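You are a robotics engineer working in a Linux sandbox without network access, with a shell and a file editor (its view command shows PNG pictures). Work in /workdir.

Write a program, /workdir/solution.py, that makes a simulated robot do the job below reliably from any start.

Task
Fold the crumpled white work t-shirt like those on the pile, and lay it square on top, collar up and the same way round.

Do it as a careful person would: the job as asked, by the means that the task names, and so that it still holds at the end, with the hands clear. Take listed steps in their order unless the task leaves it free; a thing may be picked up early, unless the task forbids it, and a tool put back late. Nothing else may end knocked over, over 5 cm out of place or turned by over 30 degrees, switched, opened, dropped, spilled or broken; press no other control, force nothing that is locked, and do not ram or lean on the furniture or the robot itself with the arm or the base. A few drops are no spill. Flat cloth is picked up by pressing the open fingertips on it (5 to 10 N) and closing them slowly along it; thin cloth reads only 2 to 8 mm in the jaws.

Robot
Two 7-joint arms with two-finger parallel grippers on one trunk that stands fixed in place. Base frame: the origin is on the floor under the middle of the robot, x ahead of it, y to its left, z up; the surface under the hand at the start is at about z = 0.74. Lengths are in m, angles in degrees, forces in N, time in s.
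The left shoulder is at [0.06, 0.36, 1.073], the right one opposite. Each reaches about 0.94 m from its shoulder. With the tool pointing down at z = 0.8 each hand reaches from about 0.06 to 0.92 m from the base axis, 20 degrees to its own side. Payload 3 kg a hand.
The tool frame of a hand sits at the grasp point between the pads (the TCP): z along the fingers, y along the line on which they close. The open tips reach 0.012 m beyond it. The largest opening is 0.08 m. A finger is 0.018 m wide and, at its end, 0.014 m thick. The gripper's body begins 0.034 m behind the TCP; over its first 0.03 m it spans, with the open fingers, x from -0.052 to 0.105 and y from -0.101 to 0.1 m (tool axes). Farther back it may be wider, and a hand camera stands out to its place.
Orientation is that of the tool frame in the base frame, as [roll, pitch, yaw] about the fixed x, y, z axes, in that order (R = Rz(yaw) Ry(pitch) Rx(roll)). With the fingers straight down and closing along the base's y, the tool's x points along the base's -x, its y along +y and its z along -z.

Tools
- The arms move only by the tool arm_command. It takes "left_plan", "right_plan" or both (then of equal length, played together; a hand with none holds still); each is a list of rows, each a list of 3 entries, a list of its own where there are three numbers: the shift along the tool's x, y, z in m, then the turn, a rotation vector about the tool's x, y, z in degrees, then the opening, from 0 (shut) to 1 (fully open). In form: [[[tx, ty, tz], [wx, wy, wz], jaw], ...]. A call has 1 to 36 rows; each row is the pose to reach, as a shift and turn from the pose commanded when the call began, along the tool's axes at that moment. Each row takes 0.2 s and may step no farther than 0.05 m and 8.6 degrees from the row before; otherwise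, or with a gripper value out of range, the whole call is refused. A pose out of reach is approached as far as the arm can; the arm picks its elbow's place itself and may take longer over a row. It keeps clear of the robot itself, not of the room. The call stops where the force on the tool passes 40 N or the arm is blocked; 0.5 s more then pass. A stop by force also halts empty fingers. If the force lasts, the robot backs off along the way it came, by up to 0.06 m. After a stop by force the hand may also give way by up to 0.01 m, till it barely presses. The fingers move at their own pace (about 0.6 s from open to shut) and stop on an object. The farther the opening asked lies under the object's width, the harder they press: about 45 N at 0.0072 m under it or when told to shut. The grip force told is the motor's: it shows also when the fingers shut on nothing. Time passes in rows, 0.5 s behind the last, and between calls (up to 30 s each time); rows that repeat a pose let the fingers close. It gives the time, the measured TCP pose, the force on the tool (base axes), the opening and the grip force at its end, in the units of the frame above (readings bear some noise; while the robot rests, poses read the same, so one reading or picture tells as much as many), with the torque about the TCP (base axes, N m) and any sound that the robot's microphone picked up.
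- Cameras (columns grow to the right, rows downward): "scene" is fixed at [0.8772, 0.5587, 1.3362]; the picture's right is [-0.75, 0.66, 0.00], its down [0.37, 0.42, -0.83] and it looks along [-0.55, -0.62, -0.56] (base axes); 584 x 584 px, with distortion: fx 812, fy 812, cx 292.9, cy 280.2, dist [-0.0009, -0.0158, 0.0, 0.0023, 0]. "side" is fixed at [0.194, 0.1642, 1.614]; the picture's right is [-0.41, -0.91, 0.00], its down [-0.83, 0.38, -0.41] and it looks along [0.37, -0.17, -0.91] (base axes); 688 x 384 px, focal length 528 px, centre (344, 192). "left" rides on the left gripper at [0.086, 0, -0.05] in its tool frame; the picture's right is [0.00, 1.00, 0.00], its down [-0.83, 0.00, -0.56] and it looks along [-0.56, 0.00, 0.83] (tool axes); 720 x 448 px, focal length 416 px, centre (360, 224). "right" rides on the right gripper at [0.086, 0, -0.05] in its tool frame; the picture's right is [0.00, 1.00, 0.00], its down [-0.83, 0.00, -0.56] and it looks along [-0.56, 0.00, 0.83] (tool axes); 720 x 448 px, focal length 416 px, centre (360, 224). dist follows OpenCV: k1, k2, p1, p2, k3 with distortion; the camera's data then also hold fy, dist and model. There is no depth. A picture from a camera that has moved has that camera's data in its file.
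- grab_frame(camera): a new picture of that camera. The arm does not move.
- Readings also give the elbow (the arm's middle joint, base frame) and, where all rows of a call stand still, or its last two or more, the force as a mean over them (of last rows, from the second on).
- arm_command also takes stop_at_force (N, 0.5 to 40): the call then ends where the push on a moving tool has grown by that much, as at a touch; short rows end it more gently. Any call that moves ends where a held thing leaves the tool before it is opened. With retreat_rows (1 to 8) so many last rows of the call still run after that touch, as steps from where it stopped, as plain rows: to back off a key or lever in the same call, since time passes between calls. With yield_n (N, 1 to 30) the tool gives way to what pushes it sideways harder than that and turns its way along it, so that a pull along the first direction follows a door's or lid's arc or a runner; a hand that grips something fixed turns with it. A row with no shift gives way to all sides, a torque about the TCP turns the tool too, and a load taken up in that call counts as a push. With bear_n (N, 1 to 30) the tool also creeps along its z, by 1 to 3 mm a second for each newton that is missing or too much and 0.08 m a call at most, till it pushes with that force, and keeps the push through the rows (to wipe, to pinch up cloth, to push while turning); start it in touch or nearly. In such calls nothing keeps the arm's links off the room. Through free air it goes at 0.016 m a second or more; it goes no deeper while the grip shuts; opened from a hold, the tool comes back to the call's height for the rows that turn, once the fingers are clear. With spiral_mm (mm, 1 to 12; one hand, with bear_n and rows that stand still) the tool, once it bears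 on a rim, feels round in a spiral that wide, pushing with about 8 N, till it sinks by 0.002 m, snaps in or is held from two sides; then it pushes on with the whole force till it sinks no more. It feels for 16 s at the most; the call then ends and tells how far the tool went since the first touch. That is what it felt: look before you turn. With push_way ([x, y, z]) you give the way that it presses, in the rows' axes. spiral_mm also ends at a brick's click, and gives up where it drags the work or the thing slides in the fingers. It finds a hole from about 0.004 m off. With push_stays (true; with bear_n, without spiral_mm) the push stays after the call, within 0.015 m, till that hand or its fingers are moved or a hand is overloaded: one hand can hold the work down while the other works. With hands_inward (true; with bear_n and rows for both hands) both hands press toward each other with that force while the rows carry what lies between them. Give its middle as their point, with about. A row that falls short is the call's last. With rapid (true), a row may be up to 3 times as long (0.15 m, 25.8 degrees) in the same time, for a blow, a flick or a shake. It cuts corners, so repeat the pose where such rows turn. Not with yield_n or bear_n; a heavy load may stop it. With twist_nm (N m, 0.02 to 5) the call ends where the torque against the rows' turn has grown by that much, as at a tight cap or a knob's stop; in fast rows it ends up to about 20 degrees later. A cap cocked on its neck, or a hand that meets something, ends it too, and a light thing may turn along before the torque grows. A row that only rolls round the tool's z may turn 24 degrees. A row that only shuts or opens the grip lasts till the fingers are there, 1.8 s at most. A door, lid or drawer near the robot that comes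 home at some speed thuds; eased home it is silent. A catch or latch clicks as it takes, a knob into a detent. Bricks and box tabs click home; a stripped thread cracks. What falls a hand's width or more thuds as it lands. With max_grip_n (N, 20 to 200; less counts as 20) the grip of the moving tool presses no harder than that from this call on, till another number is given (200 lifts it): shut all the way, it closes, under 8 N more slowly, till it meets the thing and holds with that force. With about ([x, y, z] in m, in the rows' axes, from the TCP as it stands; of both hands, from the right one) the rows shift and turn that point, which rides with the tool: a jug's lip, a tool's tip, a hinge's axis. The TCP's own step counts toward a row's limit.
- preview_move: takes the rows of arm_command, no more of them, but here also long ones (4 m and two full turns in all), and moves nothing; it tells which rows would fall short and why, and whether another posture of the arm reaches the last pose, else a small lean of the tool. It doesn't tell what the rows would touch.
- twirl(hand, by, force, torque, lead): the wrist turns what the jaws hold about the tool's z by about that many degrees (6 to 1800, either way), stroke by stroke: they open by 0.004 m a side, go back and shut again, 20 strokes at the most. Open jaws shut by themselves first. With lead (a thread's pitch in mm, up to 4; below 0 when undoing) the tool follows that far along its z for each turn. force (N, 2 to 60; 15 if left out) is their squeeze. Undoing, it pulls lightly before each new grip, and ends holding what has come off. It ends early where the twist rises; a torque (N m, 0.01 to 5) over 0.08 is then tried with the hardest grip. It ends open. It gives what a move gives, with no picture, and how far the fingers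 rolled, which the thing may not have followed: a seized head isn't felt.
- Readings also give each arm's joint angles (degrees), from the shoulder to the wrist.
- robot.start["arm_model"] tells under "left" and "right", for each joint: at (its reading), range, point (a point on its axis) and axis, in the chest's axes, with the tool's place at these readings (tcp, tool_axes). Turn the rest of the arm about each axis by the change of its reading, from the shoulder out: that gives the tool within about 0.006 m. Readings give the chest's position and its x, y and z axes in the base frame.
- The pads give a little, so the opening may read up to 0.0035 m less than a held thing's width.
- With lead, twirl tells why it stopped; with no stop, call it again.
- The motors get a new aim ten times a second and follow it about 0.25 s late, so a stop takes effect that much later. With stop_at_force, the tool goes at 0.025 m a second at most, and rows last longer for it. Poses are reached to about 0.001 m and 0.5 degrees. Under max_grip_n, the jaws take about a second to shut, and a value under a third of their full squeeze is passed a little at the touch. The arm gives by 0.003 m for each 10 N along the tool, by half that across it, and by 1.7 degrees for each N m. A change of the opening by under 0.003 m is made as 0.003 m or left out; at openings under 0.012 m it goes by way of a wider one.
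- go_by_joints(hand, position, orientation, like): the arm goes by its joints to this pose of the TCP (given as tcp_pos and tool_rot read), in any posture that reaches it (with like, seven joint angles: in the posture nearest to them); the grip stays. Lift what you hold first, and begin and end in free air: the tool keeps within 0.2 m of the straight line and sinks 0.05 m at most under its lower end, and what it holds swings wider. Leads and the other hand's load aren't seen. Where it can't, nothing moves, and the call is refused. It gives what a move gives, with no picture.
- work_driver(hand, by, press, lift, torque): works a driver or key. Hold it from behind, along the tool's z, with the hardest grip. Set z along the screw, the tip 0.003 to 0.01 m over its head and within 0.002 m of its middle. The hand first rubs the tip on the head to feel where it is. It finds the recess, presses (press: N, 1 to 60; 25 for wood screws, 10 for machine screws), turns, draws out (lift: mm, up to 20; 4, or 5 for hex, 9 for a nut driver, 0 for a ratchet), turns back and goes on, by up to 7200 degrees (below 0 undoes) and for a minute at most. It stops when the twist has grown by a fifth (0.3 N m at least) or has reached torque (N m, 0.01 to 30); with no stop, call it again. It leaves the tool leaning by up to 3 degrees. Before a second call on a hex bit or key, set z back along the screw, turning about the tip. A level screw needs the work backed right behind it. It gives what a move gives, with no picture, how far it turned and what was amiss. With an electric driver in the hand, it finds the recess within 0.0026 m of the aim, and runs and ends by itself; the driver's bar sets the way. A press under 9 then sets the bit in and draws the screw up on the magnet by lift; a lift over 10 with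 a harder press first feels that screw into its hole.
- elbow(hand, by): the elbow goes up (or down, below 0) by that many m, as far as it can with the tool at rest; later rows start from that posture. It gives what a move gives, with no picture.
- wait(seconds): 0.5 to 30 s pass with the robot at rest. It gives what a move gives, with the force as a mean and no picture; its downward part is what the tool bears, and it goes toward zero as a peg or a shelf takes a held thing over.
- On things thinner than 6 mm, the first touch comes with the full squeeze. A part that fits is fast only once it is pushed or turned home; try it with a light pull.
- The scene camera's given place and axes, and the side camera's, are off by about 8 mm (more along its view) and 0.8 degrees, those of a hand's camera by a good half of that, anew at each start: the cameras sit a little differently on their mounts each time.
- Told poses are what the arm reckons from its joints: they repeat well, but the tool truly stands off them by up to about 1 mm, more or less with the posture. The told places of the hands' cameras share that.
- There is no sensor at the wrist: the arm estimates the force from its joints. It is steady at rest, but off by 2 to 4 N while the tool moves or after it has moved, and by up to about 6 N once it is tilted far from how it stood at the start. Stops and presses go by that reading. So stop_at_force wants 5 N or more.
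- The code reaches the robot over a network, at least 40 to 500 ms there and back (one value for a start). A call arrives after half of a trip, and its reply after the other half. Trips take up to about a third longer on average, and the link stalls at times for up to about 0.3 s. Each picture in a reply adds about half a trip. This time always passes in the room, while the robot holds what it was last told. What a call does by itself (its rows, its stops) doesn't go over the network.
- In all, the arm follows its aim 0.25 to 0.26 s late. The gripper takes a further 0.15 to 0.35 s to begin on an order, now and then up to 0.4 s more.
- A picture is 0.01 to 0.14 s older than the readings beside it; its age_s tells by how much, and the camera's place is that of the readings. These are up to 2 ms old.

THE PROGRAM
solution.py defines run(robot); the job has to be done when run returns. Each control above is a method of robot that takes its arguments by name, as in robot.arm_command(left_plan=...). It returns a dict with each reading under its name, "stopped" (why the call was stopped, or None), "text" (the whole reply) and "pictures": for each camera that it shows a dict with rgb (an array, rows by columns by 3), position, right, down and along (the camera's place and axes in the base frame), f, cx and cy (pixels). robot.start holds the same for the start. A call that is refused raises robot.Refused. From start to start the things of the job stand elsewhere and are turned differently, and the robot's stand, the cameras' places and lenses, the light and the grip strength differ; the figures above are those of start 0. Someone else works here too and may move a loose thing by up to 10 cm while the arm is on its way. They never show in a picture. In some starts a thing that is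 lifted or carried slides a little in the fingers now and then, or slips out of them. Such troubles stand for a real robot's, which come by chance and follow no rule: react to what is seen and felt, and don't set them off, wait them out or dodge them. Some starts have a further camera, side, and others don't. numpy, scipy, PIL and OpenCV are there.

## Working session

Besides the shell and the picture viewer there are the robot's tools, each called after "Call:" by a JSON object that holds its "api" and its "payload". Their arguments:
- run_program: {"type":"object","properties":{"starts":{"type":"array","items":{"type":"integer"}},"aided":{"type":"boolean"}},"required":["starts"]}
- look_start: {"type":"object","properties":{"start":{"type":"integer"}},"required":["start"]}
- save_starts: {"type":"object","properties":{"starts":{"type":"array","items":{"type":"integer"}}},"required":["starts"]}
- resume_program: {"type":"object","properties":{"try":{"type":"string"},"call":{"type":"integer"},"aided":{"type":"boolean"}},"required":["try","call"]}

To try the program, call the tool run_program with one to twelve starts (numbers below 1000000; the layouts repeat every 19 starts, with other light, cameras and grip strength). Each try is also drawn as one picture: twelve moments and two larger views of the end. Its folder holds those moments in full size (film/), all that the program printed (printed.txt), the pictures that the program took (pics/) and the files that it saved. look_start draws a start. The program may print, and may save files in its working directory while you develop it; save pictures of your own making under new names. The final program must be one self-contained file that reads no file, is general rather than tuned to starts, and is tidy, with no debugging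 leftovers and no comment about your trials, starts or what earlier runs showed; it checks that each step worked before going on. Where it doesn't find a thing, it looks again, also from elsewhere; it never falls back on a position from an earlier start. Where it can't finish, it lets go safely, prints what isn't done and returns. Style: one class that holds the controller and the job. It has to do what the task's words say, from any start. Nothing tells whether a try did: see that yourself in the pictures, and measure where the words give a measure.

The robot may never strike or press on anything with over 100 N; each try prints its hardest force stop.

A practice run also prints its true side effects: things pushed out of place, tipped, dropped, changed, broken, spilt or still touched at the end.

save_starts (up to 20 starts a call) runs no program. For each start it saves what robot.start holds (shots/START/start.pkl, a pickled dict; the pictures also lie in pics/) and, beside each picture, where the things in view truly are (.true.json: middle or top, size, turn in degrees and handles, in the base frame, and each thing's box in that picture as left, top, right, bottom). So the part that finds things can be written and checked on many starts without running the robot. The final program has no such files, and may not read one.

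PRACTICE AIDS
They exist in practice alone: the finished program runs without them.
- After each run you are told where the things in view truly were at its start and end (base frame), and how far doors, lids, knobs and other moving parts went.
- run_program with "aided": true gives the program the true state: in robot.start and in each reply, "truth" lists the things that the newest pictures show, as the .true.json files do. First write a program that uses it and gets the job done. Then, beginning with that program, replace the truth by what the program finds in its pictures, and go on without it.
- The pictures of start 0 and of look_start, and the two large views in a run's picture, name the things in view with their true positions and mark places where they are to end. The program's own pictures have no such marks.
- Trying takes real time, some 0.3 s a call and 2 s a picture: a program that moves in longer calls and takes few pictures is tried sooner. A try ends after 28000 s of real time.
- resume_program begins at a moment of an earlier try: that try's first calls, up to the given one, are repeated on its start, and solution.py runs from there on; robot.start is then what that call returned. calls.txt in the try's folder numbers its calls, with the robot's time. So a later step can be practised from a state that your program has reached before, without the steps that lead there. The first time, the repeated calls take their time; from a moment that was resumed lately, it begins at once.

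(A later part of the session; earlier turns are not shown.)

View /workdir/v/o.jpg

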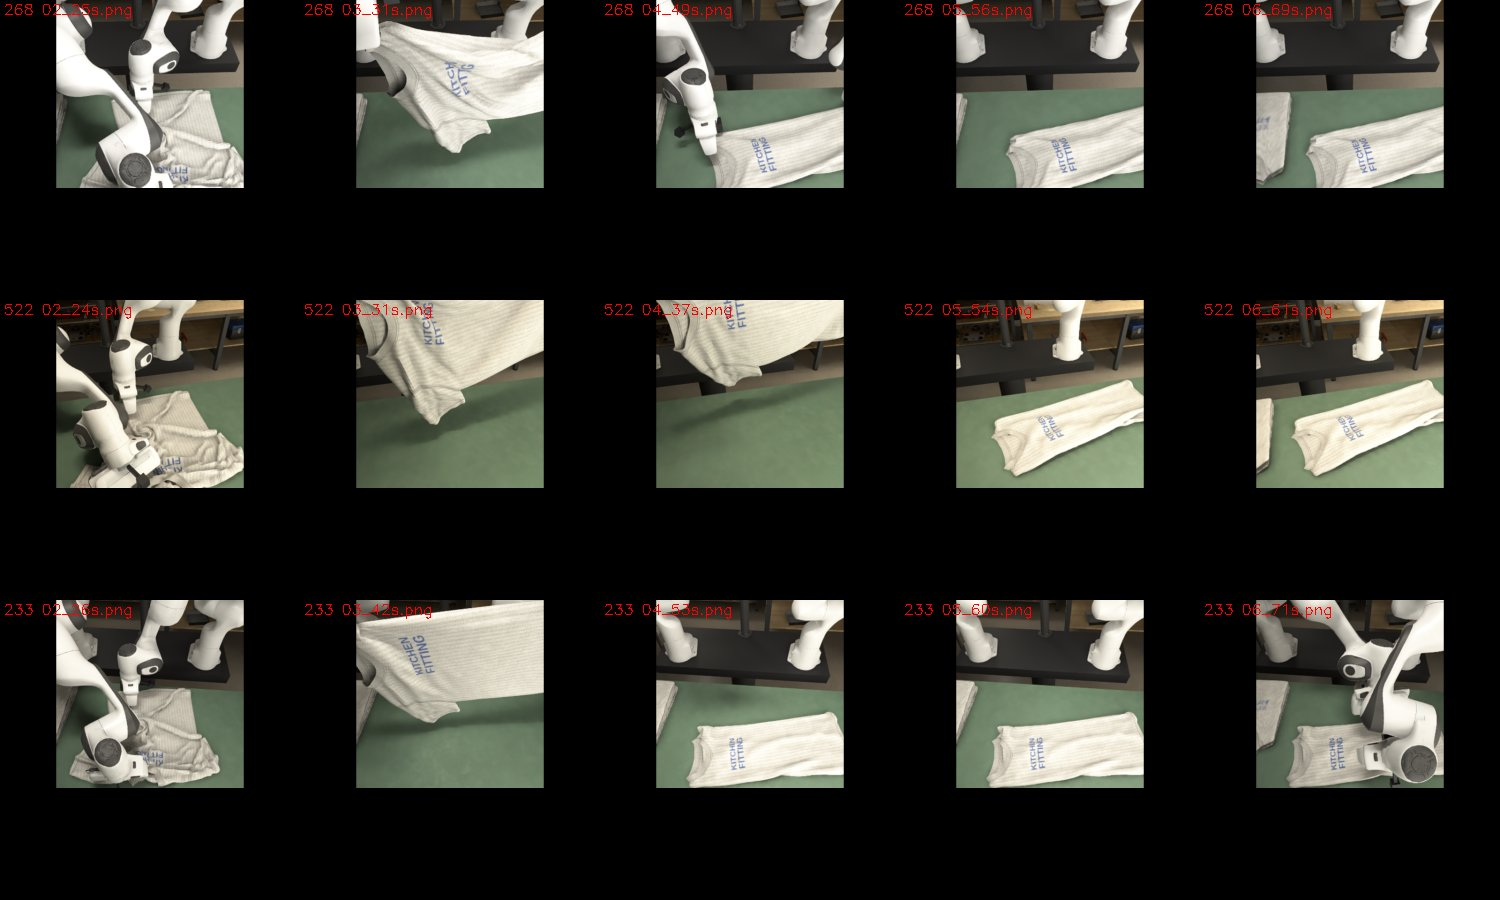

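```bash
cd /workdir && wc -l main.py && sed -n 1,420p main.py
```

```text
682 main.py
"""Fold a crumpled t-shirt and lay it on the pile of folded ones.

The shirt is lifted by one shoulder and the hem, shaken out and laid down in a Z, which turns both sides under.
The strip that this gives is pinched across its middle, lifted so that it folds in two, and laid on the pile, collar first.
A pile that the left arm cannot reach is slid nearer for that, and back to its place afterwards.
"""
from contextlib import suppress
from types import SimpleNamespace

import cv2
import numpy as np
from scipy.optimize import least_squares
from scipy.spatial.transform import Rotation as Rot

HANDS = ("left", "right")
SHOULDER = {"left": np.array([0.06, 0.36, 1.073]), "right": np.array([0.06, -0.36, 1.073])}
DOWN = Rot.from_matrix(np.diag([-1.0, 1.0, -1.0]))
TABLE = 0.74
KEEP = np.nan
ASIDE = np.array([0.62, 0.6, TABLE + 0.4, -60, 0, 0, 1])

CELL = 0.002
GRID = np.stack(np.meshgrid(np.arange(0.1, 1.2, CELL), np.arange(-1.0, 1.0, CELL), indexing="ij"), -1)


# Poses. A pose is x, y, z, yaw, lean of the fingertips toward x, lean toward y, jaw; KEEP leaves an entry as it is.

def unit(degrees):
    return np.array([np.cos(np.radians(degrees)), np.sin(np.radians(degrees))])


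def heading_of(vector):
    return np.degrees(np.arctan2(vector[1], vector[0]))


def rotation(pose):
    return Rot.from_rotvec([pose[5], -pose[4], 0], degrees=True) * Rot.from_euler("z", pose[3], degrees=True) * DOWN


def pose_of(position, turn, yaw):
    """The pose with this position and rotation whose yaw is nearest to the given one."""
    z = turn.apply([0, 0, 1])
    lean = z[:2] / max(np.hypot(*z[:2]), 1e-9) * np.degrees(np.arccos(np.clip(-z[2], -1, 1)))
    pose = np.array([*position, yaw, *lean, KEEP])
    pose[3] -= (rotation(pose).inv() * turn).as_rotvec(degrees=True)[2]
    return pose


def stretch(hand, pose):
    """The distance from shoulder to wrist that a pose asks of the arm."""
    z = rotation(pose).apply([0, 0, 1])
    d = pose[:3] - 0.207 * z - SHOULDER[hand]
    along = d @ z
    return np.hypot(along, np.sqrt(max(d @ d - along ** 2, 0)) - 0.088)


def pose_at(hand, xy, height, yaw, jaw=KEEP, lean=(0, 0), most=70):
    """A pose over the table; the fingers lean further, up to `most`, where the arm needs that to get there."""
    pose = np.array([*xy, TABLE + height, yaw, *lean, jaw], float)
    out = (pose[:3] - SHOULDER[hand])[:2]
    if out[0] < 0.35 and abs(out[1]) > 0.5:
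        out[0] = 0
    out *= (1 if stretch(hand, pose) > 0.5 else -1) / np.linalg.norm(out)
    for _ in range(90):
        if 0.24 < stretch(hand, pose) < 0.705 or np.linalg.norm(pose[4:6] + out) > most:
            break
        pose[4:6] += out
    return pose


def jaw_at(jaw):
    return np.array([KEEP] * 6 + [jaw])


def within(hand, xy, radius):
    """The point nearest to xy that is no farther than radius from the hand's shoulder, seen from above."""
    d = xy - SHOULDER[hand][:2]
    return SHOULDER[hand][:2] + d * min(1, radius / np.linalg.norm(d))


# Pictures. They are mapped onto a grid that lies on the table, whose top is green.

def remounted(picture, offset):
    """The picture with its camera shifted and turned by offset, in the camera's own axes."""
    axes = np.array([picture["right"], picture["down"], picture["along"]], float).T
    right, down, along = (axes @ Rot.from_rotvec(offset[3:]).as_matrix()).T
    return {**picture, "position": picture["position"] + axes @ offset[:3], "right": right, "down": down, "along": along}


def to_pixels(picture, xy, height):
    d = np.concatenate([xy, np.full_like(xy[..., :1], TABLE + height)], -1) - picture["position"]
    scale = picture["f"] / np.maximum(d @ picture["along"], 1e-3)
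    return np.stack([picture["cx"] + scale * (d @ picture["right"]), picture["cy"] + scale * (d @ picture["down"])], -1)


def to_table(picture, pixels):
    """Where the pixels' rays meet the table, and how far they run sideways for each metre of height."""
    plane = (pixels - [picture["cx"], picture["cy"]]) / picture["f"]
    ray = plane @ [picture["right"], picture["down"]] + picture["along"]
    slope = ray[:, :2] / ray[:, 2:]
    return picture["position"][:2] + slope * (TABLE - picture["position"][2]), slope


def kernel(size):
    return cv2.getStructuringElement(cv2.MORPH_ELLIPSE, (int(size / CELL) | 1,) * 2)


def shaped(mask, operation, size):
    return cv2.morphologyEx(mask.astype(np.uint8), operation, kernel(size)) > 0


def top_view(picture, height):
    """The picture as seen from above at this height, with the cells it shows and those that show the table."""
    rgb = picture["rgb"].astype(np.float32)
    soft = cv2.GaussianBlur(rgb, (0, 0), 1.0)
    green = (soft[..., 1] - 0.75 * soft[..., 0] - 0.25 * soft[..., 2]) / (soft.mean(-1) + 8)
    sample, cut = green[:330:4, ::4], 0.075
    for _ in range(4):
        low, high = sample[sample < cut], sample[sample >= cut]
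        if min(low.size, high.size) > 300:
            cut = np.clip((np.median(low) + np.median(high)) / 2, 0.03, 0.12)
    pixels = to_pixels(picture, GRID, height).astype(np.float32)
    u, v = pixels[..., 0], pixels[..., 1]
    clear_of_fingers = (v < 328) | ((u > 275) & (u < 470))
    seen = (u > 2) & (u < rgb.shape[1] - 3) & (v > 2) & (v < rgb.shape[0] - 3) & clear_of_fingers
    greenness = cv2.remap(green, u, v, cv2.INTER_LINEAR)
    return SimpleNamespace(rgb=cv2.remap(rgb, u, v, cv2.INTER_LINEAR), seen=seen, greenness=greenness, green=seen & (greenness > cut))


def hull_of(mask):
    hull = np.zeros(mask.shape, np.uint8)
    if mask.any():
        cv2.fillConvexPoly(hull, cv2.convexHull(cv2.findNonZero(mask.astype(np.uint8))), 1)
    return hull > 0


def blobs_of(mask, least_area):
    count, labels, stats, _ = cv2.connectedComponentsWithStats(mask.astype(np.uint8), connectivity=4)
    order = sorted(range(1, count), key=lambda k: -stats[k, cv2.CC_STAT_AREA])
    return [labels == k for k in order if stats[k, cv2.CC_STAT_AREA] * CELL ** 2 > least_area]


def shared_points(first, second, patch=10, search=16):
    """Pixels of the same spots in two pictures, and whether each spot lies on the bare table."""
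    a, b = top_view(first, 0), top_view(second, 0)
    grey_a, grey_b = (np.log(view.rgb.mean(-1) + 8) for view in (a, b))
    grey_a, grey_b = (cv2.GaussianBlur(g, (0, 0), 0.9) - cv2.GaussianBlur(g, (0, 0), 5) for g in (grey_a, grey_b))
    table = hull_of(shaped(a.green & b.green, cv2.MORPH_OPEN, 0.018))
    usable = np.zeros(table.shape, np.uint8)
    r = patch + search
    usable[r:-r, r:-r] = shaped(table & a.seen & b.seen, cv2.MORPH_ERODE, 3.4 * patch * CELL)[r:-r, r:-r]
    corners = cv2.goodFeaturesToTrack(grey_a, 600, 0.0005, 9, mask=usable, blockSize=7)
    rows = []
    for j, i in ([] if corners is None else corners[:, 0].astype(int)):
        around = np.s_[i - patch:i + patch + 1, j - patch:j + patch + 1]
        score = cv2.matchTemplate(grey_b[i - r:i + r + 1, j - r:j + r + 1], grey_a[around], cv2.TM_CCOEFF_NORMED)
        p, q = np.unravel_index(score.argmax(), score.shape)
        if score[p, q] > 0.6 and 0 < min(p, q) and max(p, q) < 2 * search:
            before, after = score[[p - 1, p], [q, q - 1]], score[[p + 1, p], [q, q + 1]]
            shift = np.array([p, q]) - search + (before - after) / (2 * (before + after) - 4 * score[p, q] - 1e-9)
            rows.append([*to_pixels(first, GRID[i, j], 0), *to_pixels(second, GRID[i, j] + CELL * shift, 0), a.green[around].all()])
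    return np.array(rows, float).reshape(-1, 5)


def mount_offset(pictures):
    """How the camera truly sits on the hand: the offset at which its successive pictures agree."""
    pairs = [(a, b, shared_points(a, b)) for a, b in zip(pictures, pictures[1:])]
    spread = np.array([0.004] * 3 + [0.008] * 3)

    def misfit(offset, tolerance):
        errors = []
        for a, b, points in pairs:
            (p, s), (q, t) = to_table(remounted(a, offset), points[:, :2]), to_table(remounted(b, offset), points[:, 2:4])
            cloth = 1 - points[:, 4]
            parallax = np.linalg.norm(s - t, axis=1) + 1e-9
            way = (s - t) / parallax[:, None]
            gap = p - q + (s - t) * 0.012 * cloth[:, None]
            errors += [(gap * way).sum(1) / np.hypot(0.001, 0.02 * parallax * cloth),
                       (gap[:, 0] * way[:, 1] - gap[:, 1] * way[:, 0]) / 0.001]
        errors = np.concatenate(errors) / tolerance
        return np.r_[0.3 * tolerance * np.sign(errors) * np.sqrt(np.log1p(errors ** 2)), offset / spread]

    offset = np.zeros(6)
    for tolerance in (8, 3, 1.5, 1):
        offset = least_squares(misfit, offset, x_scale=spread, args=(tolerance,)).x
    return offset


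def in_axes(points, heading, origin=0):
    """The points' coordinates along the heading and to its left."""
    return (points - origin) @ unit(heading), (points - origin) @ unit(heading + 90)


def box_of(mask):
    """The smallest rectangle round a mask, with its heading along the long side."""
    centre, (length, width), angle = cv2.minAreaRect(GRID[mask].astype(np.float32))
    if length < width:
        length, width, angle = width, length, angle + 90
    return SimpleNamespace(centre=np.array(centre), heading=(angle + 90) % 180 - 90, length=length, width=width,
                           fill=mask.sum() * CELL ** 2 / (length * width))


def box_mask(box, margin):
    along, across = in_axes(GRID, box.heading, box.centre)
    return (abs(along) < box.length / 2 + margin) & (abs(across) < box.width / 2 + margin)


def sections(along, across, stations):
    """The right and left edge of a shape at each station along it."""
    cuts = [across[abs(along - station) < 1.5 * CELL] for station in stations]
    return np.array([(cut.min(), cut.max()) if cut.size else (np.nan, np.nan) for cut in cuts]).T


def measure_folded(mask):
    """Middle, size and heading (toward the collar) of a folded shirt; the collar end is the one that isn't full."""
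    points, heading = GRID[mask], box_of(mask).heading
    along, across = in_axes(points, heading)
    if (along > along.max() - 0.025).sum() > (along < along.min() + 0.025).sum():
        heading, along, across = heading + 180, -along, -across
    stations = np.linspace(along.min() + 0.04, along.max() - 0.07, 20)
    heading += np.degrees(np.arctan(np.polyfit(stations, sections(along, across, stations).mean(0), 1)[0]))
    along, across = in_axes(points, heading)
    right, left = np.median(sections(along, across, np.linspace(along.min() + 0.04, along.max() - 0.07, 20)), axis=1)
    centre = unit(heading) * (along.min() + along.max()) / 2 + unit(heading + 90) * (right + left) / 2
    return SimpleNamespace(centre=centre, heading=heading, length=np.ptp(along), width=left - right)


def measure_crumpled(mask):
    """Landmarks of a crumpled shirt: its heading from hem to collar, the hem's right corner, and its near and far outline."""
    rim = GRID[mask & ~shaped(mask, cv2.MORPH_ERODE, 0.006)]
    heading = max(range(-60, 61), key=lambda h: np.exp(-(rim @ unit(h) - (rim @ unit(h)).min()) / 0.01).sum())
    along, across = in_axes(GRID[mask], heading)
    stations = np.arange(across.min(), across.max(), CELL)
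    near, far = sections(across, along, stations)
    corner = across[np.argmin(along + across)]
    peaks = far - cv2.GaussianBlur(far[:, None], (1, 0), 1e-3, sigmaY=0.025 / CELL)[:, 0]
    beside_neck = (stations > stations[0] + 0.19) & (stations < stations[0] + 0.30)
    collar = stations[np.argmax(np.where(beside_neck, peaks, -1))]

    def point(edge, station, inward):
        return unit(heading) * (np.interp(station, stations, edge) + inward) + unit(heading + 90) * station

    return SimpleNamespace(heading=heading,
                           hem=lambda offset, inward: point(near, corner + offset, inward),
                           shoulder=lambda offset, inward: point(far, collar - offset, -inward))


def is_strip(mask):
    box = box_of(mask)
    return box.length > 0.62 and box.width < 0.34 and box.fill > 0.75


def measure_strip(mask):
    """The strip's heading from collar to hem, and its middle and width on the cross fold, a little beyond half way."""
    box = box_of(mask)
    heading, leaf = box.heading % 180, np.clip(0.523 * box.length, 0.352, 0.364)
    for _ in range(2):
        along, across = in_axes(GRID[mask], heading)
        stations = along.min() + np.linspace(0.06, leaf, 12)
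        right, left = sections(along, across, stations)
        centre = unit(heading) * stations[-1] + unit(heading + 90) * (right[-1] + left[-1]) / 2
        heading += np.degrees(np.arctan(np.polyfit(stations, (right + left) / 2, 1)[0]))
    return SimpleNamespace(heading=heading, centre=centre, width=left[-1] - right[-1])


class ShirtFolder:
    PINCH_FORCE = 7         # N with which the open fingertips press on the cloth
    PINCH_REACH = 0.878     # farthest pinch from a shoulder, seen from above
    HEM_GRIP = 0.129        # from the hem's right corner to the right fold line
    SHOULDER_GRIP = 0.048   # from the collar's right tip to the right fold line
    SHOULDER_DEPTH = 0.005  # a deeper pinch would take cloth that lies under the shoulder
    STRIP_HEADING = 12
    STRIP_WIDTH = 0.264     # under the pile's width: the side folds open a little while the strip hangs
    SPAN = 0.115            # between the hands on the cross fold
    SPLAY_AT_PINCH = 24
    SPLAY_IN_AIR = 16
    DRAG = 0.04
    SIDE = 0.005
    PUSH_HEIGHT = 0.016     # the fingertips just clear the table; any higher, they would climb the pile's edge
    SETTLE = 14             # rows until hanging cloth has stopped swinging

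    def __init__(self, robot):
        self.robot = robot
        self.state = robot.start
        self.offset = np.zeros(6)
        self.table = np.zeros(GRID.shape[:2], bool)
        self.pile = None
        self.pile_home = None
        self.aim = {}
        for hand in HANDS:
            self.aim[hand] = np.array([0, 0, 0, 0, 0, 0, min(1.0, self.state[hand + "_grip_width"] / 0.08)])
            self.read_pose(hand)

    # Controller

    def read_pose(self, hand):
        """Bring the pose that rows are counted from in line with the readings."""
        aim = self.aim[hand]
        aim[:3] = self.state[hand + "_tcp_pos"]
        measured = Rot.from_euler("xyz", self.state[hand + "_tool_rot"], degrees=True)
        if np.degrees((measured.inv() * rotation(aim)).magnitude()) > 1.5:
            aim[3:6] = pose_of(aim[:3], measured, aim[3])[3:6]

    def attempt(self, *legs, step=0.04, turn=8.0, slack=0.015, **options):
        """Go through the legs, each a dict of poses by hand or a number of rows to rest. Tells whether the hands arrived."""
        hands = [hand for hand in HANDS if any(isinstance(leg, dict) and hand in leg for leg in legs)]
        rows = [np.array([self.aim[hand] for hand in hands])]
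        for leg in legs:
            start = rows[-1]
            if isinstance(leg, int):
                rows += [start] * leg
                continue
            change = np.nan_to_num(np.array([leg.get(hand, jaw_at(KEEP)) for hand in hands]) - start)
            need = np.maximum(np.linalg.norm(change[:, :3], axis=1) / step,
                              (abs(change[:, 3]) + np.linalg.norm(change[:, 4:6], axis=1)) / turn)
            count = max(1, int(np.ceil(need.max() - 1e-6)))
            rows += [start + change * k / count for k in range(1, count + 1)]
        for first in range(1, len(rows), 36):
            part = np.array(rows[first:first + 36])
            plans = {}
            for k, hand in enumerate(hands):
                back = rotation(self.aim[hand]).inv()
                plans[hand + "_plan"] = [[back.apply(row[:3] - self.aim[hand][:3]).tolist(),
                                          (back * rotation(row)).as_rotvec(degrees=True).tolist(),
                                          float(np.clip(row[6], 0, 1))] for row in part[:, k]]
            self.state = self.robot.arm_command(**plans, **options)
            for k, hand in enumerate(hands):
                self.aim[hand] = part[-1, k].copy()
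                self.read_pose(hand)
            missed = max(np.linalg.norm(self.aim[hand][:3] - part[-1, k, :3]) for k, hand in enumerate(hands))
            if self.state["stopped"] or (missed > slack and "bear_n" not in options):
                return False
        return True

    def move(self, *legs, **options):
        if not self.attempt(*legs, **options):
            raise RuntimeError(self.state["stopped"] or "an arm fell short of its pose")

    def hurry(self, *legs):
        self.move(*legs, step=0.12, turn=24, rapid=True)

    def carry(self, *legs, **options):
        self.move(*legs, slack=0.05, **options)
        if not self.holding():
            raise RuntimeError("the shirt slipped out of the fingers")

    def raised(self, height, hands=HANDS):
        return {hand: np.r_[self.aim[hand][:2], self.aim[hand][2] + height, [KEEP] * 4] for hand in hands}

    def holding(self, hands=HANDS):
        return all(0.0012 < self.state[hand + "_grip_width"] < 0.016 for hand in hands)

    def pinch(self, poses, cloth):
        """Press the open fingertips on the cloth, shut them and lift a little. Tells whether they hold it."""
        def above(height):
            return {hand: pose + [0, 0, height, 0, 0, 0, 0] for hand, pose in poses.items()}

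        self.hurry(above(0.13))
        if self.has_moved(cloth, poses) or not self.attempt(above(0.06), poses, step=0.035):
            return False
        shutting = [{hand: jaw_at(part * pose[6]) for hand, pose in poses.items()} for part in (1, 0.75, 0.5, 0.25, 0)]
        if not self.attempt(4, *shutting, 1, bear_n=self.PINCH_FORCE) or not self.holding(poses):
            self.attempt(shutting[-1], 2, bear_n=self.PINCH_FORCE)
        return self.holding(poses) and self.attempt(self.raised(0.04, poses)) and self.holding(poses)

    def let_go(self, hands=HANDS, ahead=0.0):
        """Open the fingers and lift them off, at last also moving them ahead."""
        clear = {hand: pose + [ahead, 0, 0, 0, 0, 0, 0] for hand, pose in self.raised(0.09, hands).items()}
        opened = {hand: jaw_at(max(0.4, self.aim[hand][6])) for hand in hands}
        self.attempt(opened, self.raised(0.03, hands), clear, step=0.03)

    def withdraw(self):
        """Set down whatever is held, and take the left arm aside in the posture that it began with."""
        shut = [hand for hand in HANDS if self.aim[hand][6] == 0]
        if shut:
            drop = max(0, min(self.aim[hand][2] for hand in shut) - TABLE - 0.12)
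            self.attempt(self.raised(-drop, shut), step=0.03)
            self.let_go(shut)
        self.attempt(self.raised(max(0, TABLE + 0.3 - min(self.aim[hand][2] for hand in HANDS))))
        self.attempt({"left": ASIDE})
        with suppress(self.robot.Refused):
            self.state = self.robot.go_by_joints(hand="left", position=ASIDE[:3].tolist(),
                                                 orientation=rotation(ASIDE).as_euler("xyz", degrees=True).tolist(),
                                                 like=list(self.robot.start["left_joint angles"]))
            self.read_pose("left")

    # Looking

    def picture(self, camera="right"):
        picture = self.robot.grab_frame(camera=camera)["pictures"][camera]
        return remounted(picture, self.offset * (camera == "right"))

    def look_at(self, xy, from_beyond=False):
        """A picture of this place with the right hand's camera, from the near side or from beyond it."""
        if from_beyond:
            place, height, yaw, turned = within("right", xy + [0.06, -0.04], 0.69), 0.42, 180, -1
            xy = xy + [0.05, 0]
        else:
            place, height, yaw, turned = within("right", xy - [0.05, 0], 0.5), 0.6, 0, 1
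        ahead = xy - place + [0.06 * turned, 0]
        lean = np.degrees(np.arctan(ahead / (height + 0.07))) * [1, 0.7] - [31 * turned, 0]
        self.hurry({"right": pose_at("right", place, height, yaw, 1, lean), "left": ASIDE})
        return self.picture()

    def things(self, pictures, height, without=None):
        """What lies on the table in these pictures, largest first, each with whether it is wholly in view."""
        views = [top_view(picture, height) for picture in pictures]
        green = np.any([view.green for view in views], axis=0)
        seen = np.any([view.seen for view in views], axis=0)
        for patch in blobs_of(shaped(green, cv2.MORPH_OPEN, 0.01), 0.01):
            self.table |= patch
        cloth = shaped(hull_of(self.table), cv2.MORPH_ERODE, 0.01) & seen & ~green
        if without is not None:
            cloth &= ~box_mask(without, 0.015)
        bulk = shaped(shaped(cloth, cv2.MORPH_OPEN, 0.03), cv2.MORPH_DILATE, 0.036)
        return [(blob, (shaped(blob, cv2.MORPH_DILATE, 0.01) & ~seen).sum() < 30)
                for blob in blobs_of(shaped(cloth, cv2.MORPH_OPEN, 0.006) & bulk, 0.02)]

    def has_moved(self, mask, cameras):
        """Whether the table shows where this cloth was."""
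```

```bash
cd /workdir && sed -n 421,900p main.py
```

```text
        core = shaped(mask, cv2.MORPH_ERODE, 0.03)
        around = shaped(mask, cv2.MORPH_DILATE, 0.12) & ~shaped(mask, cv2.MORPH_DILATE, 0.03) & self.table
        for camera in cameras:
            view = top_view(self.picture(camera), 0.005)
            inside, outside = view.greenness[core & view.seen], view.greenness[around & view.seen]
            if min(inside.size, outside.size) > 200:
                cut = 0.35 * np.percentile(inside, 30) + 0.65 * np.percentile(outside, 70)
                if shaped(core & view.seen & (view.greenness > cut), cv2.MORPH_OPEN, 0.008).sum() * CELL ** 2 > 0.0008:
                    return True
        return False

    def survey(self):
        """Look over the table, learn from the pictures how the camera sits, and find the pile and the shirt."""
        pictures = [self.look_at(np.array(place)) for place in ((0.48, -0.45), (0.53, 0.05))]
        found = self.things(pictures, 0.005)
        pictures.append(self.look_at(GRID[found[0][0]].mean(0) if found else np.array([0.57, 0.05]), from_beyond=True))
        self.offset = mount_offset(pictures)
        self.table[:] = False
        pictures = [remounted(picture, self.offset) for picture in pictures]
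        self.find_pile(pictures[:2])
        return self.find_shirt(pictures)

    def find_pile(self, pictures):
        for place in ((0.5, -0.6), (0.6, -0.35), (0.55, 0.0), (0.55, 0.35), None):
            boxes = [(box_of(blob), blob, whole) for blob, whole in self.things(pictures, 0.025)]
            boxes = [entry for entry in boxes if entry[0].fill > 0.85 and entry[0].length < 0.45]
            if boxes:
                box, blob, whole = max(boxes, key=lambda entry: entry[0].fill)
                if whole:
                    self.pile = measure_folded(blob)
                    return
                place = place and box.centre
            if place is not None:
                pictures = pictures + [self.look_at(np.array(place))]
        raise RuntimeError("the pile of folded shirts was not found")

    def find_shirt(self, pictures):
        """The cells that the work shirt covers."""
        for place in ((0.57, 0.05), (0.57, 0.35), (0.57, -0.3), None):
            found = self.things(pictures, 0.005, without=self.pile)
            if found and found[0][1]:
                return found[0][0]
            if place is not None:
                pictures = pictures + [self.look_at(GRID[found[0][0]].mean(0) if found else np.array(place))]
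        raise RuntimeError("the work shirt was not found")

    def look_again(self, cloth):
        middle = GRID[cloth].mean(0)
        return self.find_shirt([self.look_at(middle), self.look_at(middle, from_beyond=True)])

    # The sides

    def shoulder_pose(self, shirt, offset, depth):
        """The pinch on the shirt's far edge, this far to the right of the collar; deeper if the arm is too short."""
        xy = shirt.shoulder(offset, depth + 1.1 * max(0, self.beyond_reach(shirt, offset)))
        pose = pose_at("right", xy, 0.02, shirt.heading + 180, 0.55, most=39)
        if np.linalg.norm(pose[4:6]) > 20:
            pose[3] = 180 + heading_of(pose[4:6])
        return pose

    def beyond_reach(self, shirt, offset):
        return np.linalg.norm(shirt.shoulder(offset, self.SHOULDER_DEPTH) - SHOULDER["right"][:2]) - self.PINCH_REACH

    def draw_nearer(self, shirt, cloth, distance):
        """Pull the shirt's shoulder toward the right arm by its sleeve."""
        offset = next((offset for offset in (0.13, 0.16, 0.19) if self.beyond_reach(shirt, offset) < 0), 0.21)
        pose = self.shoulder_pose(shirt, offset, 0.03)
        if self.pinch({"right": pose}, cloth):
            end = pose[:2] + distance * unit(shirt.heading - 130)
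            self.move({"right": pose_at("right", end, 0.03, pose[3])}, step=0.02)

    def grip_side(self, cloth):
        """Take the right shoulder in the right hand and the hem below it in the left."""
        for _ in range(4):
            shirt = measure_crumpled(cloth)
            poses = {"right": self.shoulder_pose(shirt, self.SHOULDER_GRIP, self.SHOULDER_DEPTH),
                     "left": pose_at("left", shirt.hem(self.HEM_GRIP, 0.017), 0.018, shirt.heading - 90, 0.55, most=29)}
            if cloth.sum() * CELL ** 2 < 0.13 or np.linalg.norm((poses["right"] - poses["left"])[:2]) < 0.32:
                raise RuntimeError("the shirt lies too bunched to find its shoulder and hem")
            excess = self.beyond_reach(shirt, self.SHOULDER_GRIP)
            if excess > 0.035:
                self.draw_nearer(shirt, cloth, 0.05 + excess)
            elif self.pinch(poses, cloth):
                return
            self.let_go()
            cloth = self.look_again(cloth)
        raise RuntimeError("the shirt could not be gripped by its shoulder and hem")

    def lay_in_z(self):
        """Lift the shirt by its fold line, shake it out and lay it away and back, so that both sides end underneath."""
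        heading, top, width = self.STRIP_HEADING, 0.55, self.STRIP_WIDTH
        away, along = unit(heading), unit(heading + 90)
        origin = np.array([0.55, max(-0.17, self.pile.centre[1] + self.shortfall() + 0.24)])

        def line(out, height, span, skew=0, sag=0.015, lean=0):
            shoulder, hem = 0.012 * skew, -0.045 * skew
            return {"right": pose_at("right", origin + (out + shoulder) * away, height + shoulder, heading + 90, lean=lean * away),
                    "left": pose_at("left", origin + span * along + (out + hem) * away, height + sag + hem, heading - 180,
                                    lean=lean * away)}

        self.carry(self.raised(0.06), line(0.06, top, 0.56))
        self.attempt(line(0.06, top, 0.635), step=0.02, stop_at_force=8)
        span = np.linalg.norm((self.aim["left"] - self.aim["right"])[:2]) - 0.008
        self.carry(*[line(out, top, span) for out in (0.06, 0.01, 0.11, 0.11, -0.02, -0.02, 0.01)], step=0.14, turn=20, rapid=True)
        self.carry(line(2 * width - top, top, span), self.SETTLE)
        self.carry(line(width, width, span, skew=1), line(width, width - 0.005, span, skew=1),
                   line(0.16, 0.11, span, sag=0.005, lean=12), line(0.1, 0.05, span, sag=0.005, lean=12),
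                   line(0, 0.028, span, sag=0, lean=12), step=0.03)
        self.let_go(ahead=0.08)
        return self.find_shirt([self.look_at(origin + span / 2 * along + width / 2 * away)])

    # The pile

    def shortfall(self):
        """How far to its left the pile has to lie for the left hand to get over its collar end."""
        return next((shift for shift in np.arange(0, 0.3, 0.01) if stretch("left", self.over_pile(0.39, shift)["left"]) < 0.708), 0.3)

    def slide_pile(self, distance, lean):
        """Push the pile along the table to its left, with the open fingers against the side of its lowest shirt."""
        pile, way = self.pile, np.sign(distance)
        push = way * unit(pile.heading + 90)
        touch = pile.centre + 0.01 * unit(pile.heading) - (pile.width / 2 + 0.011) * push

        def fingers(travel, height):
            return {"right": np.array([*(touch + travel * push), TABLE + height, pile.heading - 90 * way, *(lean * push), 1])}

        self.hurry(fingers(-0.03, 0.25), fingers(-0.03, 0.1))
        self.move(fingers(-0.03, self.PUSH_HEIGHT), step=0.025)
        self.attempt(fingers(abs(distance), self.PUSH_HEIGHT), 1, step=0.015)
        travel = (self.aim["right"][:2] - touch) @ push
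        pile.centre = pile.centre + max(travel, 0) * push
        self.move(fingers(travel - 0.03, self.PUSH_HEIGHT), fingers(travel - 0.04, 0.2))

    def bring_pile_near(self):
        """See where the pile lies now, and slide it into the left arm's reach if it is not."""
        for _ in range(3):
            self.find_pile([self.look_at(self.pile.centre)])
            shortfall = self.shortfall()
            if not shortfall:
                return
            if self.pile_home is None:
                self.pile_home = self.pile.centre
            self.slide_pile(shortfall + 0.015, lean=0)
        raise RuntimeError("the pile is out of the left arm's reach")

    def put_pile_back(self):
        """Slide the pile to where it lay; the fingers lean to stay under the shirt on top."""
        if self.pile_home is None:
            return
        for _ in range(3):
            left = unit(self.pile.heading + 90)
            self.slide_pile((self.pile_home - self.pile.centre) @ left, lean=14)
            across = self.outline_of_pile()[1]
            self.pile.centre = self.pile.centre + np.percentile(across, (2, 98)).mean() * left
            if (self.pile.centre - self.pile_home) @ left < 0.02:
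                return
        raise RuntimeError("the pile is not back in its place")

    def outline_of_pile(self):
        """The pile and what lies on it, as coordinates along and across it."""
        for from_beyond in (False, True):
            for blob, _ in self.things([self.look_at(self.pile.centre, from_beyond)], 0.05):
                if (blob & box_mask(self.pile, -0.08)).any():
                    return in_axes(GRID[blob], self.pile.heading, self.pile.centre)
        raise RuntimeError("the pile is no longer to be seen")

    # The cross fold

    def abreast(self, centre, heading, height, span, jaw=KEEP):
        """Both hands across a strip that runs along the heading, their wrists leaning apart."""
        out = unit(heading - 90)
        return {hand: np.array([*(centre + side * span / 2 * out), TABLE + height, heading - 180 - 90 * side,
                                *(-side * self.SPLAY_AT_PINCH * out), jaw]) for hand, side in zip(HANDS, (1, -1))}

    def over_pile(self, hanging, shift=0.0):
        """The hands when this length of the shirt still hangs over the pile, which is thought shifted to its left.

        Turning the fingers in the plane of the cloth would pleat it, so they only pitch, as far as each arm needs.
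        """
        frame = Rot.from_euler("z", self.pile.heading, degrees=True)
        free, aloft = min(hanging, 0.34), min(1, hanging / 0.2)
        ahead = 0.031 - self.pile.length / 2 + (1.02 + self.DRAG / 0.34) * free - min(0.03, 0.6 * hanging)
        height = 0.06 + max(hanging, 0.012 + 0.6 * hanging)
        splay = self.SPLAY_AT_PINCH + (self.SPLAY_IN_AIR - self.SPLAY_AT_PINCH) * aloft

        def pose(side, pitch, neck):
            place = [ahead - 0.015 * np.sin(neck), shift + self.SIDE + side * (self.SPAN + 0.003) / 2, height - 0.015 * (1 - np.cos(neck))]
            turn = frame * Rot.from_euler("zxy", [-90 * side, -side * splay, -pitch], degrees=True) * DOWN
            return pose_of(np.r_[self.pile.centre, TABLE] + frame.apply(place), turn, self.pile.heading - 90 * side)

        for pitch in range(66):
            left = pose(1, pitch, aloft * np.radians(pitch))
            if stretch("left", left) < 0.708:
                break
        for less in range(pitch, -30, -2):
            right = pose(-1, less, aloft * np.radians(pitch))
            if stretch("right", right) > 0.27 and right[0] - 0.207 * rotation(right).apply([0, 0, 1])[0] > 0.3:
                break
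        return {"left": left, "right": right}

    def grip_across(self, cloth):
        """Pinch all layers of the strip on the line where it is to fold, so far in that the turned-under sides hang shut."""
        for _ in range(4):
            if not is_strip(cloth):
                raise RuntimeError("the shirt's sides are not folded under")
            strip = measure_strip(cloth)
            if self.pinch(self.abreast(strip.centre, strip.heading, 0.024, self.SPAN, 1.0), cloth):
                return strip
            self.let_go()
            cloth = self.find_shirt([self.look_at(strip.centre)])
        raise RuntimeError("the shirt could not be gripped for the cross fold")

    def lay_on_pile(self, strip):
        """Lift the strip so that it folds in two, set its collar on the pile's collar and lay the rest down toward the fold."""
        top, span = 0.45, self.SPAN + 0.003
        lifted = within("right", strip.centre, 0.82)
        self.carry(self.abreast(strip.centre, strip.heading, 0.08, span), self.abreast(lifted, strip.heading, top, span), step=0.035)
        turning = [self.abreast(lifted + (np.array([0.6, -0.1]) - lifted) * part,
                                strip.heading + (self.pile.heading + 180 - strip.heading) * part, top, span)
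                   for part in (0.25, 0.5, 0.75, 1)]
        self.carry(*turning, self.over_pile(0.39), self.SETTLE, step=0.035)
        self.carry(*[self.over_pile(hanging) for hanging in np.linspace(0.35, 0, 8)], step=0.03)
        self.let_go(ahead=0.02)
        self.hurry({"left": pose_at("left", (0.45, self.pile.centre[1] + 0.33), 0.3, -90),
                    "right": pose_at("right", (0.45, self.pile.centre[1] - 0.05), 0.3, 60)})

    # The job

    def fold(self):
        """Take the shirt from how it lies onto the pile, beginning anew where a step fails."""
        cloth = self.survey()
        for tries_left in (2, 1, 0):
            try:
                if not is_strip(cloth):
                    self.grip_side(cloth)
                    cloth = self.lay_in_z()
                self.bring_pile_near()
                self.lay_on_pile(self.grip_across(cloth))
                break
            except RuntimeError as trouble:
                if not tries_left:
                    raise
                print(f"Looking again: {trouble}.")
                self.withdraw()
                cloth = self.look_again(cloth)
        along, across = self.outline_of_pile()
        overhang = max(abs(along).max() - self.pile.length / 2, abs(across).max() - self.pile.width / 2)
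        if overhang > 0.025:
            raise RuntimeError(f"the shirt stands out {100 * overhang:.1f} cm beyond the pile")

    def do_job(self):
        for step, aim in ((self.fold, "laying the shirt neatly on the pile"), (self.put_pile_back, "leaving the pile in its place")):
            try:
                step()
                print(f"Done: {aim}.")
            except (RuntimeError, self.robot.Refused) as trouble:
                print(f"Not done: {aim} ({trouble}).")
                self.withdraw()


def run(robot):
    ShirtFolder(robot).do_job()
```

```bash
cd /workdir && cat devpart.py && cat mk.py && cat st.py && cat fr.py && cat fin.py && ls && ls tries 2>/dev/null | tail -15
```

```text
# ---- dev ----
import sys, time, traceback, pickle
def note(*a):
    with open("log.txt", "a") as f: print(*a, file=f)
CENTRES = np.array([[0.578, 0.126], [0.666, 0.024], [0.604, 0.107], [0.567, -0.074], [0.546, -0.019], [0.554, 0.088], [0.545, 0.146], [0.649, 0.069], [0.659, 0.081], [0.695, 0.155], [0.537, 0.046], [0.535, 0.09], [0.514, 0.0], [0.577, 0.044], [0.606, 0.049], [0.571, 0.104], [0.532, 0.087], [0.567, 0.066], [0.508, 0.079]])
PILES = np.array([[0.469, -0.394], [0.569, -0.494], [0.519, -0.444], [0.469, -0.594], [0.469, -0.544], [0.469, -0.444], [0.419, -0.394], [0.569, -0.444], [0.569, -0.444], [0.569, -0.394], [0.419, -0.494], [0.419, -0.444], [0.419, -0.544], [0.469, -0.494], [0.519, -0.494], [0.469, -0.444], [0.419, -0.444], [0.469, -0.494], [0.419, -0.444]])
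class Dev(ShirtFolder):
    def caller(self):
        f = sys._getframe(2); names = []
        while f and len(names) < 2:
            if f.f_code.co_name not in ("hurry", "move", "carry", "attempt", "picture", "<listcomp>") and f.f_code.co_name not in names: names.append(f.f_code.co_name)
            f = f.f_back
        return "<".join(names)
    def attempt(self, *legs, **o):
        ok = super().attempt(*legs, **o); s = self.state
        note(f"[{s['time']:.1f}] {self.caller()} {'' if ok or 'stop_at_force' in o else 'FAIL'} {(s['stopped'] or '')[:70]}",
             *[f"| {h[0]} {s[h+'_tcp_pos']} F={s[h+'_wrist_force']} w={s[h+'_grip_width']} g={s[h+'_grasp_force']} q={np.round(s[h+'_joint angles']).astype(int).tolist()}" for h in HANDS])
        if any(k in s["text"].lower() for k in ("slid", "slip", "sound", "thud")): note("   TEXT", [l for l in s["text"].split("\n") if not l.startswith(("left", "right", "chest", "time"))])
        return ok
    def picture(self, camera="right"):
        p = super().picture(camera); self.shots = getattr(self, "shots", [])
        self.shots.append((self.caller(), camera, np.round(self.state["time"], 1))); note("   pic", len(self.shots), self.shots[-1])
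        if self.pile is not None: note("   AT", self.pile.centre.round(4).tolist(), round(float(self.pile.heading), 1))
        return p
    def has_moved(self, *a):
        m = super().has_moved(*a)
        if m: note("MOVED")
        return m
    def find_pile(self, *a):
        super().find_pile(*a); p = self.pile; note("PILE", p.centre.round(4).tolist(), round(float(p.heading), 1), round(float(p.length), 3), round(float(p.width), 3))
    def survey(self):
        cloth = super().survey()
        m = GRID[cloth].mean(0)
        n = int(np.argmin(np.linalg.norm(CENTRES - (m - [-0.03, 0.002]), axis=1) + np.linalg.norm(PILES - self.pile.centre, axis=1)))
        n = KEYS.get(tuple(np.round(self.robot.start["pictures"]["scene"]["position"], 3)), n)
        V = VARIANTS.get(n, {})
        if isinstance(V, list): V = V[int(round(abs(self.robot.start['pictures']['scene']['position'][2]) * 1e4)) % len(V)]
        self.__dict__.update(V)
        note("VARIANT", n, V); note("OFFSET", self.offset.round(5).tolist()); note("SHIRT", m.round(3), measure_crumpled(cloth).heading, round(cloth.sum() * CELL ** 2, 3))
        return cloth
    def lay_in_z(self):
        c = super().lay_in_z(); b = box_of(c)
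        if is_strip(c):
            s = measure_strip(c); note("STRIP", s.centre.round(4).tolist(), round(s.heading, 1), round(s.width, 3), round(b.length, 3), round(b.width, 3), round(b.fill, 2))
        return c
    def outline_of_pile(self):
        a, c = super().outline_of_pile(); note("OUTLINE", np.round([a.min(), a.max(), c.min(), c.max(), self.pile.length / 2, self.pile.width / 2], 3)); return a, c
def run(robot):
    try: Dev(robot).do_job()
    except Exception: note(traceback.format_exc()[-400:]); print(traceback.format_exc()[-120:])
import sys,pickle,os,numpy as np
exec(open('variants.py').read())
K={tuple(float(x) for x in np.round(pickle.load(open(f'shots/{s}/start.pkl','rb'))['pictures']['scene']['position'],3)):s for s in VARIANTS if not isinstance(VARIANTS[s],list) and os.path.exists(f'shots/{s}/start.pkl')}
open('solution.py','w').write(''.join(open(f).read() for f in ['main.py','devpart.py']+sys.argv[1:]+['variants.py'])+f'KEYS = {K}\n')
print(list(VARIANTS))
import glob,re,sys,numpy as np
for run in sorted(glob.glob(f'runs/{sys.argv[1]}_*'),key=lambda r:int(r.split('start')[1])):
    L=open(run+'/log.txt').read().split('\n')
    g=[l for l in L if 'pinch<grip_side' in l and 'w=0.00' in l]; t=[l for l in L if 'lay_in_z' in l]; s=[l for l in L if l.startswith('STRIP')]; a=[l for l in L if 'pinch<grip_across' in l and 'w=0.0' in l]
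    w0=lambda l:(1000*(np.array(re.findall(r'w=([\d.]+) g=([\d.]+)',l),float)@[1,6e-5])).round(1)
    if g and len(t)>1:
        P=[np.array(eval(x)) for x in re.findall(r'\| [lr] (\[.*?\])',t[1])]
        print(run[5:], w0(g[-1]), round(np.linalg.norm((P[0]-P[1])[:2]),3), s[0].split(']')[1] if s else '', w0(a[-1]) if a else '', 'MOVED'*('MOVED' in L))
    for l in L:
        if 'FAIL' in l: print('     ',re.sub(r'g=[\d.]+ |stopped in |the force on the tool ','',l)[:330])
"""fr.py 032 033 ...: finals of these run numbers side by side"""
import sys,os
from fin2 import *
ims=[]
for rn in sys.argv[1:]:
    for run in sorted(glob.glob(f'runs/{rn}*'),key=lambda r:int(r.split('start')[1])):
        m,V,S,L=shots(run); S=[s for s in S if re.search('look_at<outline',s[0]) and s[1]=='right']
        for k in eval('[%s]'%os.environ.get('K','0')):
            if -len(S)<=k<len(S): im=view(run,S[k][2],m,S[k][3],float(os.environ.get('RES',0.0012))); label(im,run,V); ims.append(im)
        print(run, re.findall(r'OUTLINE (.*)',L)[:1], 'FAIL' in L)
cv2.imwrite('v/o.jpg',tools.tile(ims,int(os.environ.get('COLS',4))),[1,88])
import sys,glob,re,numpy as np,cv2,tools
from cal import pic,remount,to_pixels
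PILES=np.array(eval([l for l in open('exp012.py') if l.startswith('PILES')][0].split('=')[1]))
def info(run):
    L=open(run+'/log.txt').read(); m=np.array(eval(re.search(r'OFFSET (.*)',L)[1])); V=re.search(r'VARIANT \d+ (.*)',L)[1]
    tags=re.findall(r"pic \d+ \('([^']*)', '(\w+)'",L)
    ids=sorted(int(p.split('/')[-1][:3]) for p in glob.glob(run+'/pics/*.png') if '/000_' not in p)
    return m,V,[(t,c,i) for (t,c),i in zip(tags,ids)],L
def get(run,tag,k=-1,cam='right'):
    m,V,S,L=info(run); s=[i for t,c,i in S if tag in t and c==cam]
    return remount(pic(run,s[k]),m*(cam=='right')) if s and -len(s)<=k<len(s) else None
def warp(p,P,z):
    U,V=to_pixels(p,np.dstack([P,np.full(P.shape[:2],z)])); im=cv2.remap(np.ascontiguousarray(p['rgb'][...,::-1]),U.astype(np.float32),V.astype(np.float32),cv2.INTER_CUBIC)
    return np.clip(im*(215/np.percentile(im,90)),0,255).astype(np.uint8)
def short(V): return re.sub(r"['{} ]|LAY_|left|right","",V).replace(':','=')
def label(im,run,V):
    t=run.split('start')[1]+' '+short(V)
    for k in range(0,len(t),44): cv2.putText(im,t[k:k+44],(3,12+k//44*12),0,0.38,(0,0,255),1)
if __name__=='__main__':
  mode,rn=sys.argv[1:3]; ims=[]
  runs=[f'runs/{rn}_start{s}' for s in sys.argv[3:]] or sorted(glob.glob(f'runs/{rn}_*'),key=lambda r:int(r.split('start')[1]))
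  for run in runs:
    m,V,S,L=info(run); n=int(run.split('start')[1])%19
    if mode=='f':
        p=get(run,'look_at<do_job') or get(run,'look_at<check'); res=0.00115
        if p is None: continue
        a,b=np.meshgrid(np.arange(0.235,-0.225,-res),np.arange(0.19,-0.19,-res),indexing='ij'); im=warp(p,PILES[n]+np.dstack([a,b]),0.79)
        cv2.rectangle(im,(int((0.19-0.14)/res),int((0.235-0.18)/res)),(int((0.19+0.14)/res),int((0.235+0.183)/res)),(0,255,255),1); label(im,run,V); ims.append(im)
    if mode=='s':
      for k,s in enumerate(re.findall(r'STRIP (\[.*?\]) (\S+)',L)[:int(__import__('os').environ.get('N',1))]):
        p=get(run,'look_at<measure_strip',k) or get(run,'look_at<lay_in_z',k); c=np.array(eval(s[0])); h=np.radians(float(s[1])); res=0.0016; u=np.array([np.cos(h),np.sin(h)]); v=np.array([u[1],-u[0]])
        a,b=np.meshgrid(np.arange(-0.42,0.36,res),np.arange(0.19,-0.19,-res),indexing='ij'); im=warp(p,c+a[...,None]*u+b[...,None]*v,0.748)
        for d in(-0.13,0.13): cv2.line(im,(int((0.19+d)/res),0),(int((0.19+d)/res),999),(0,255,255),1)
        label(im,run,V); ims.append(im)
  cv2.imwrite('v/o.jpg',tools.tile(ims,4 if mode=='f' else 6),[1,88])
__pycache__
base.py
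cal.py
cal2.py
cal3.py
cal4.py
cal5.py
cal6.py
corr.py
dev
devpart.py
dry.py
exp.py
exp007.py
exp008.py
exp009.py
exp012.py
exp014.py
exp016.py
exp017.py
exp019.py
exp021.py
exp023.py
exp028.py
fin.py
fin2.py
fr.py
free.py
gap.py
gp.py
gs.py
ids.py
kin.py
lay.py
lm.py
log.txt
main.py
mk.py
mock.py
mock2.py
mockx.py
pics
pole.py
res.py
rp.py
rs.py
runs
sh.py
shots
solution.py
st.py
start0
tools.py
tper.py
tr.py
v
variants.py
vis.py
vo.py
vp.py
```

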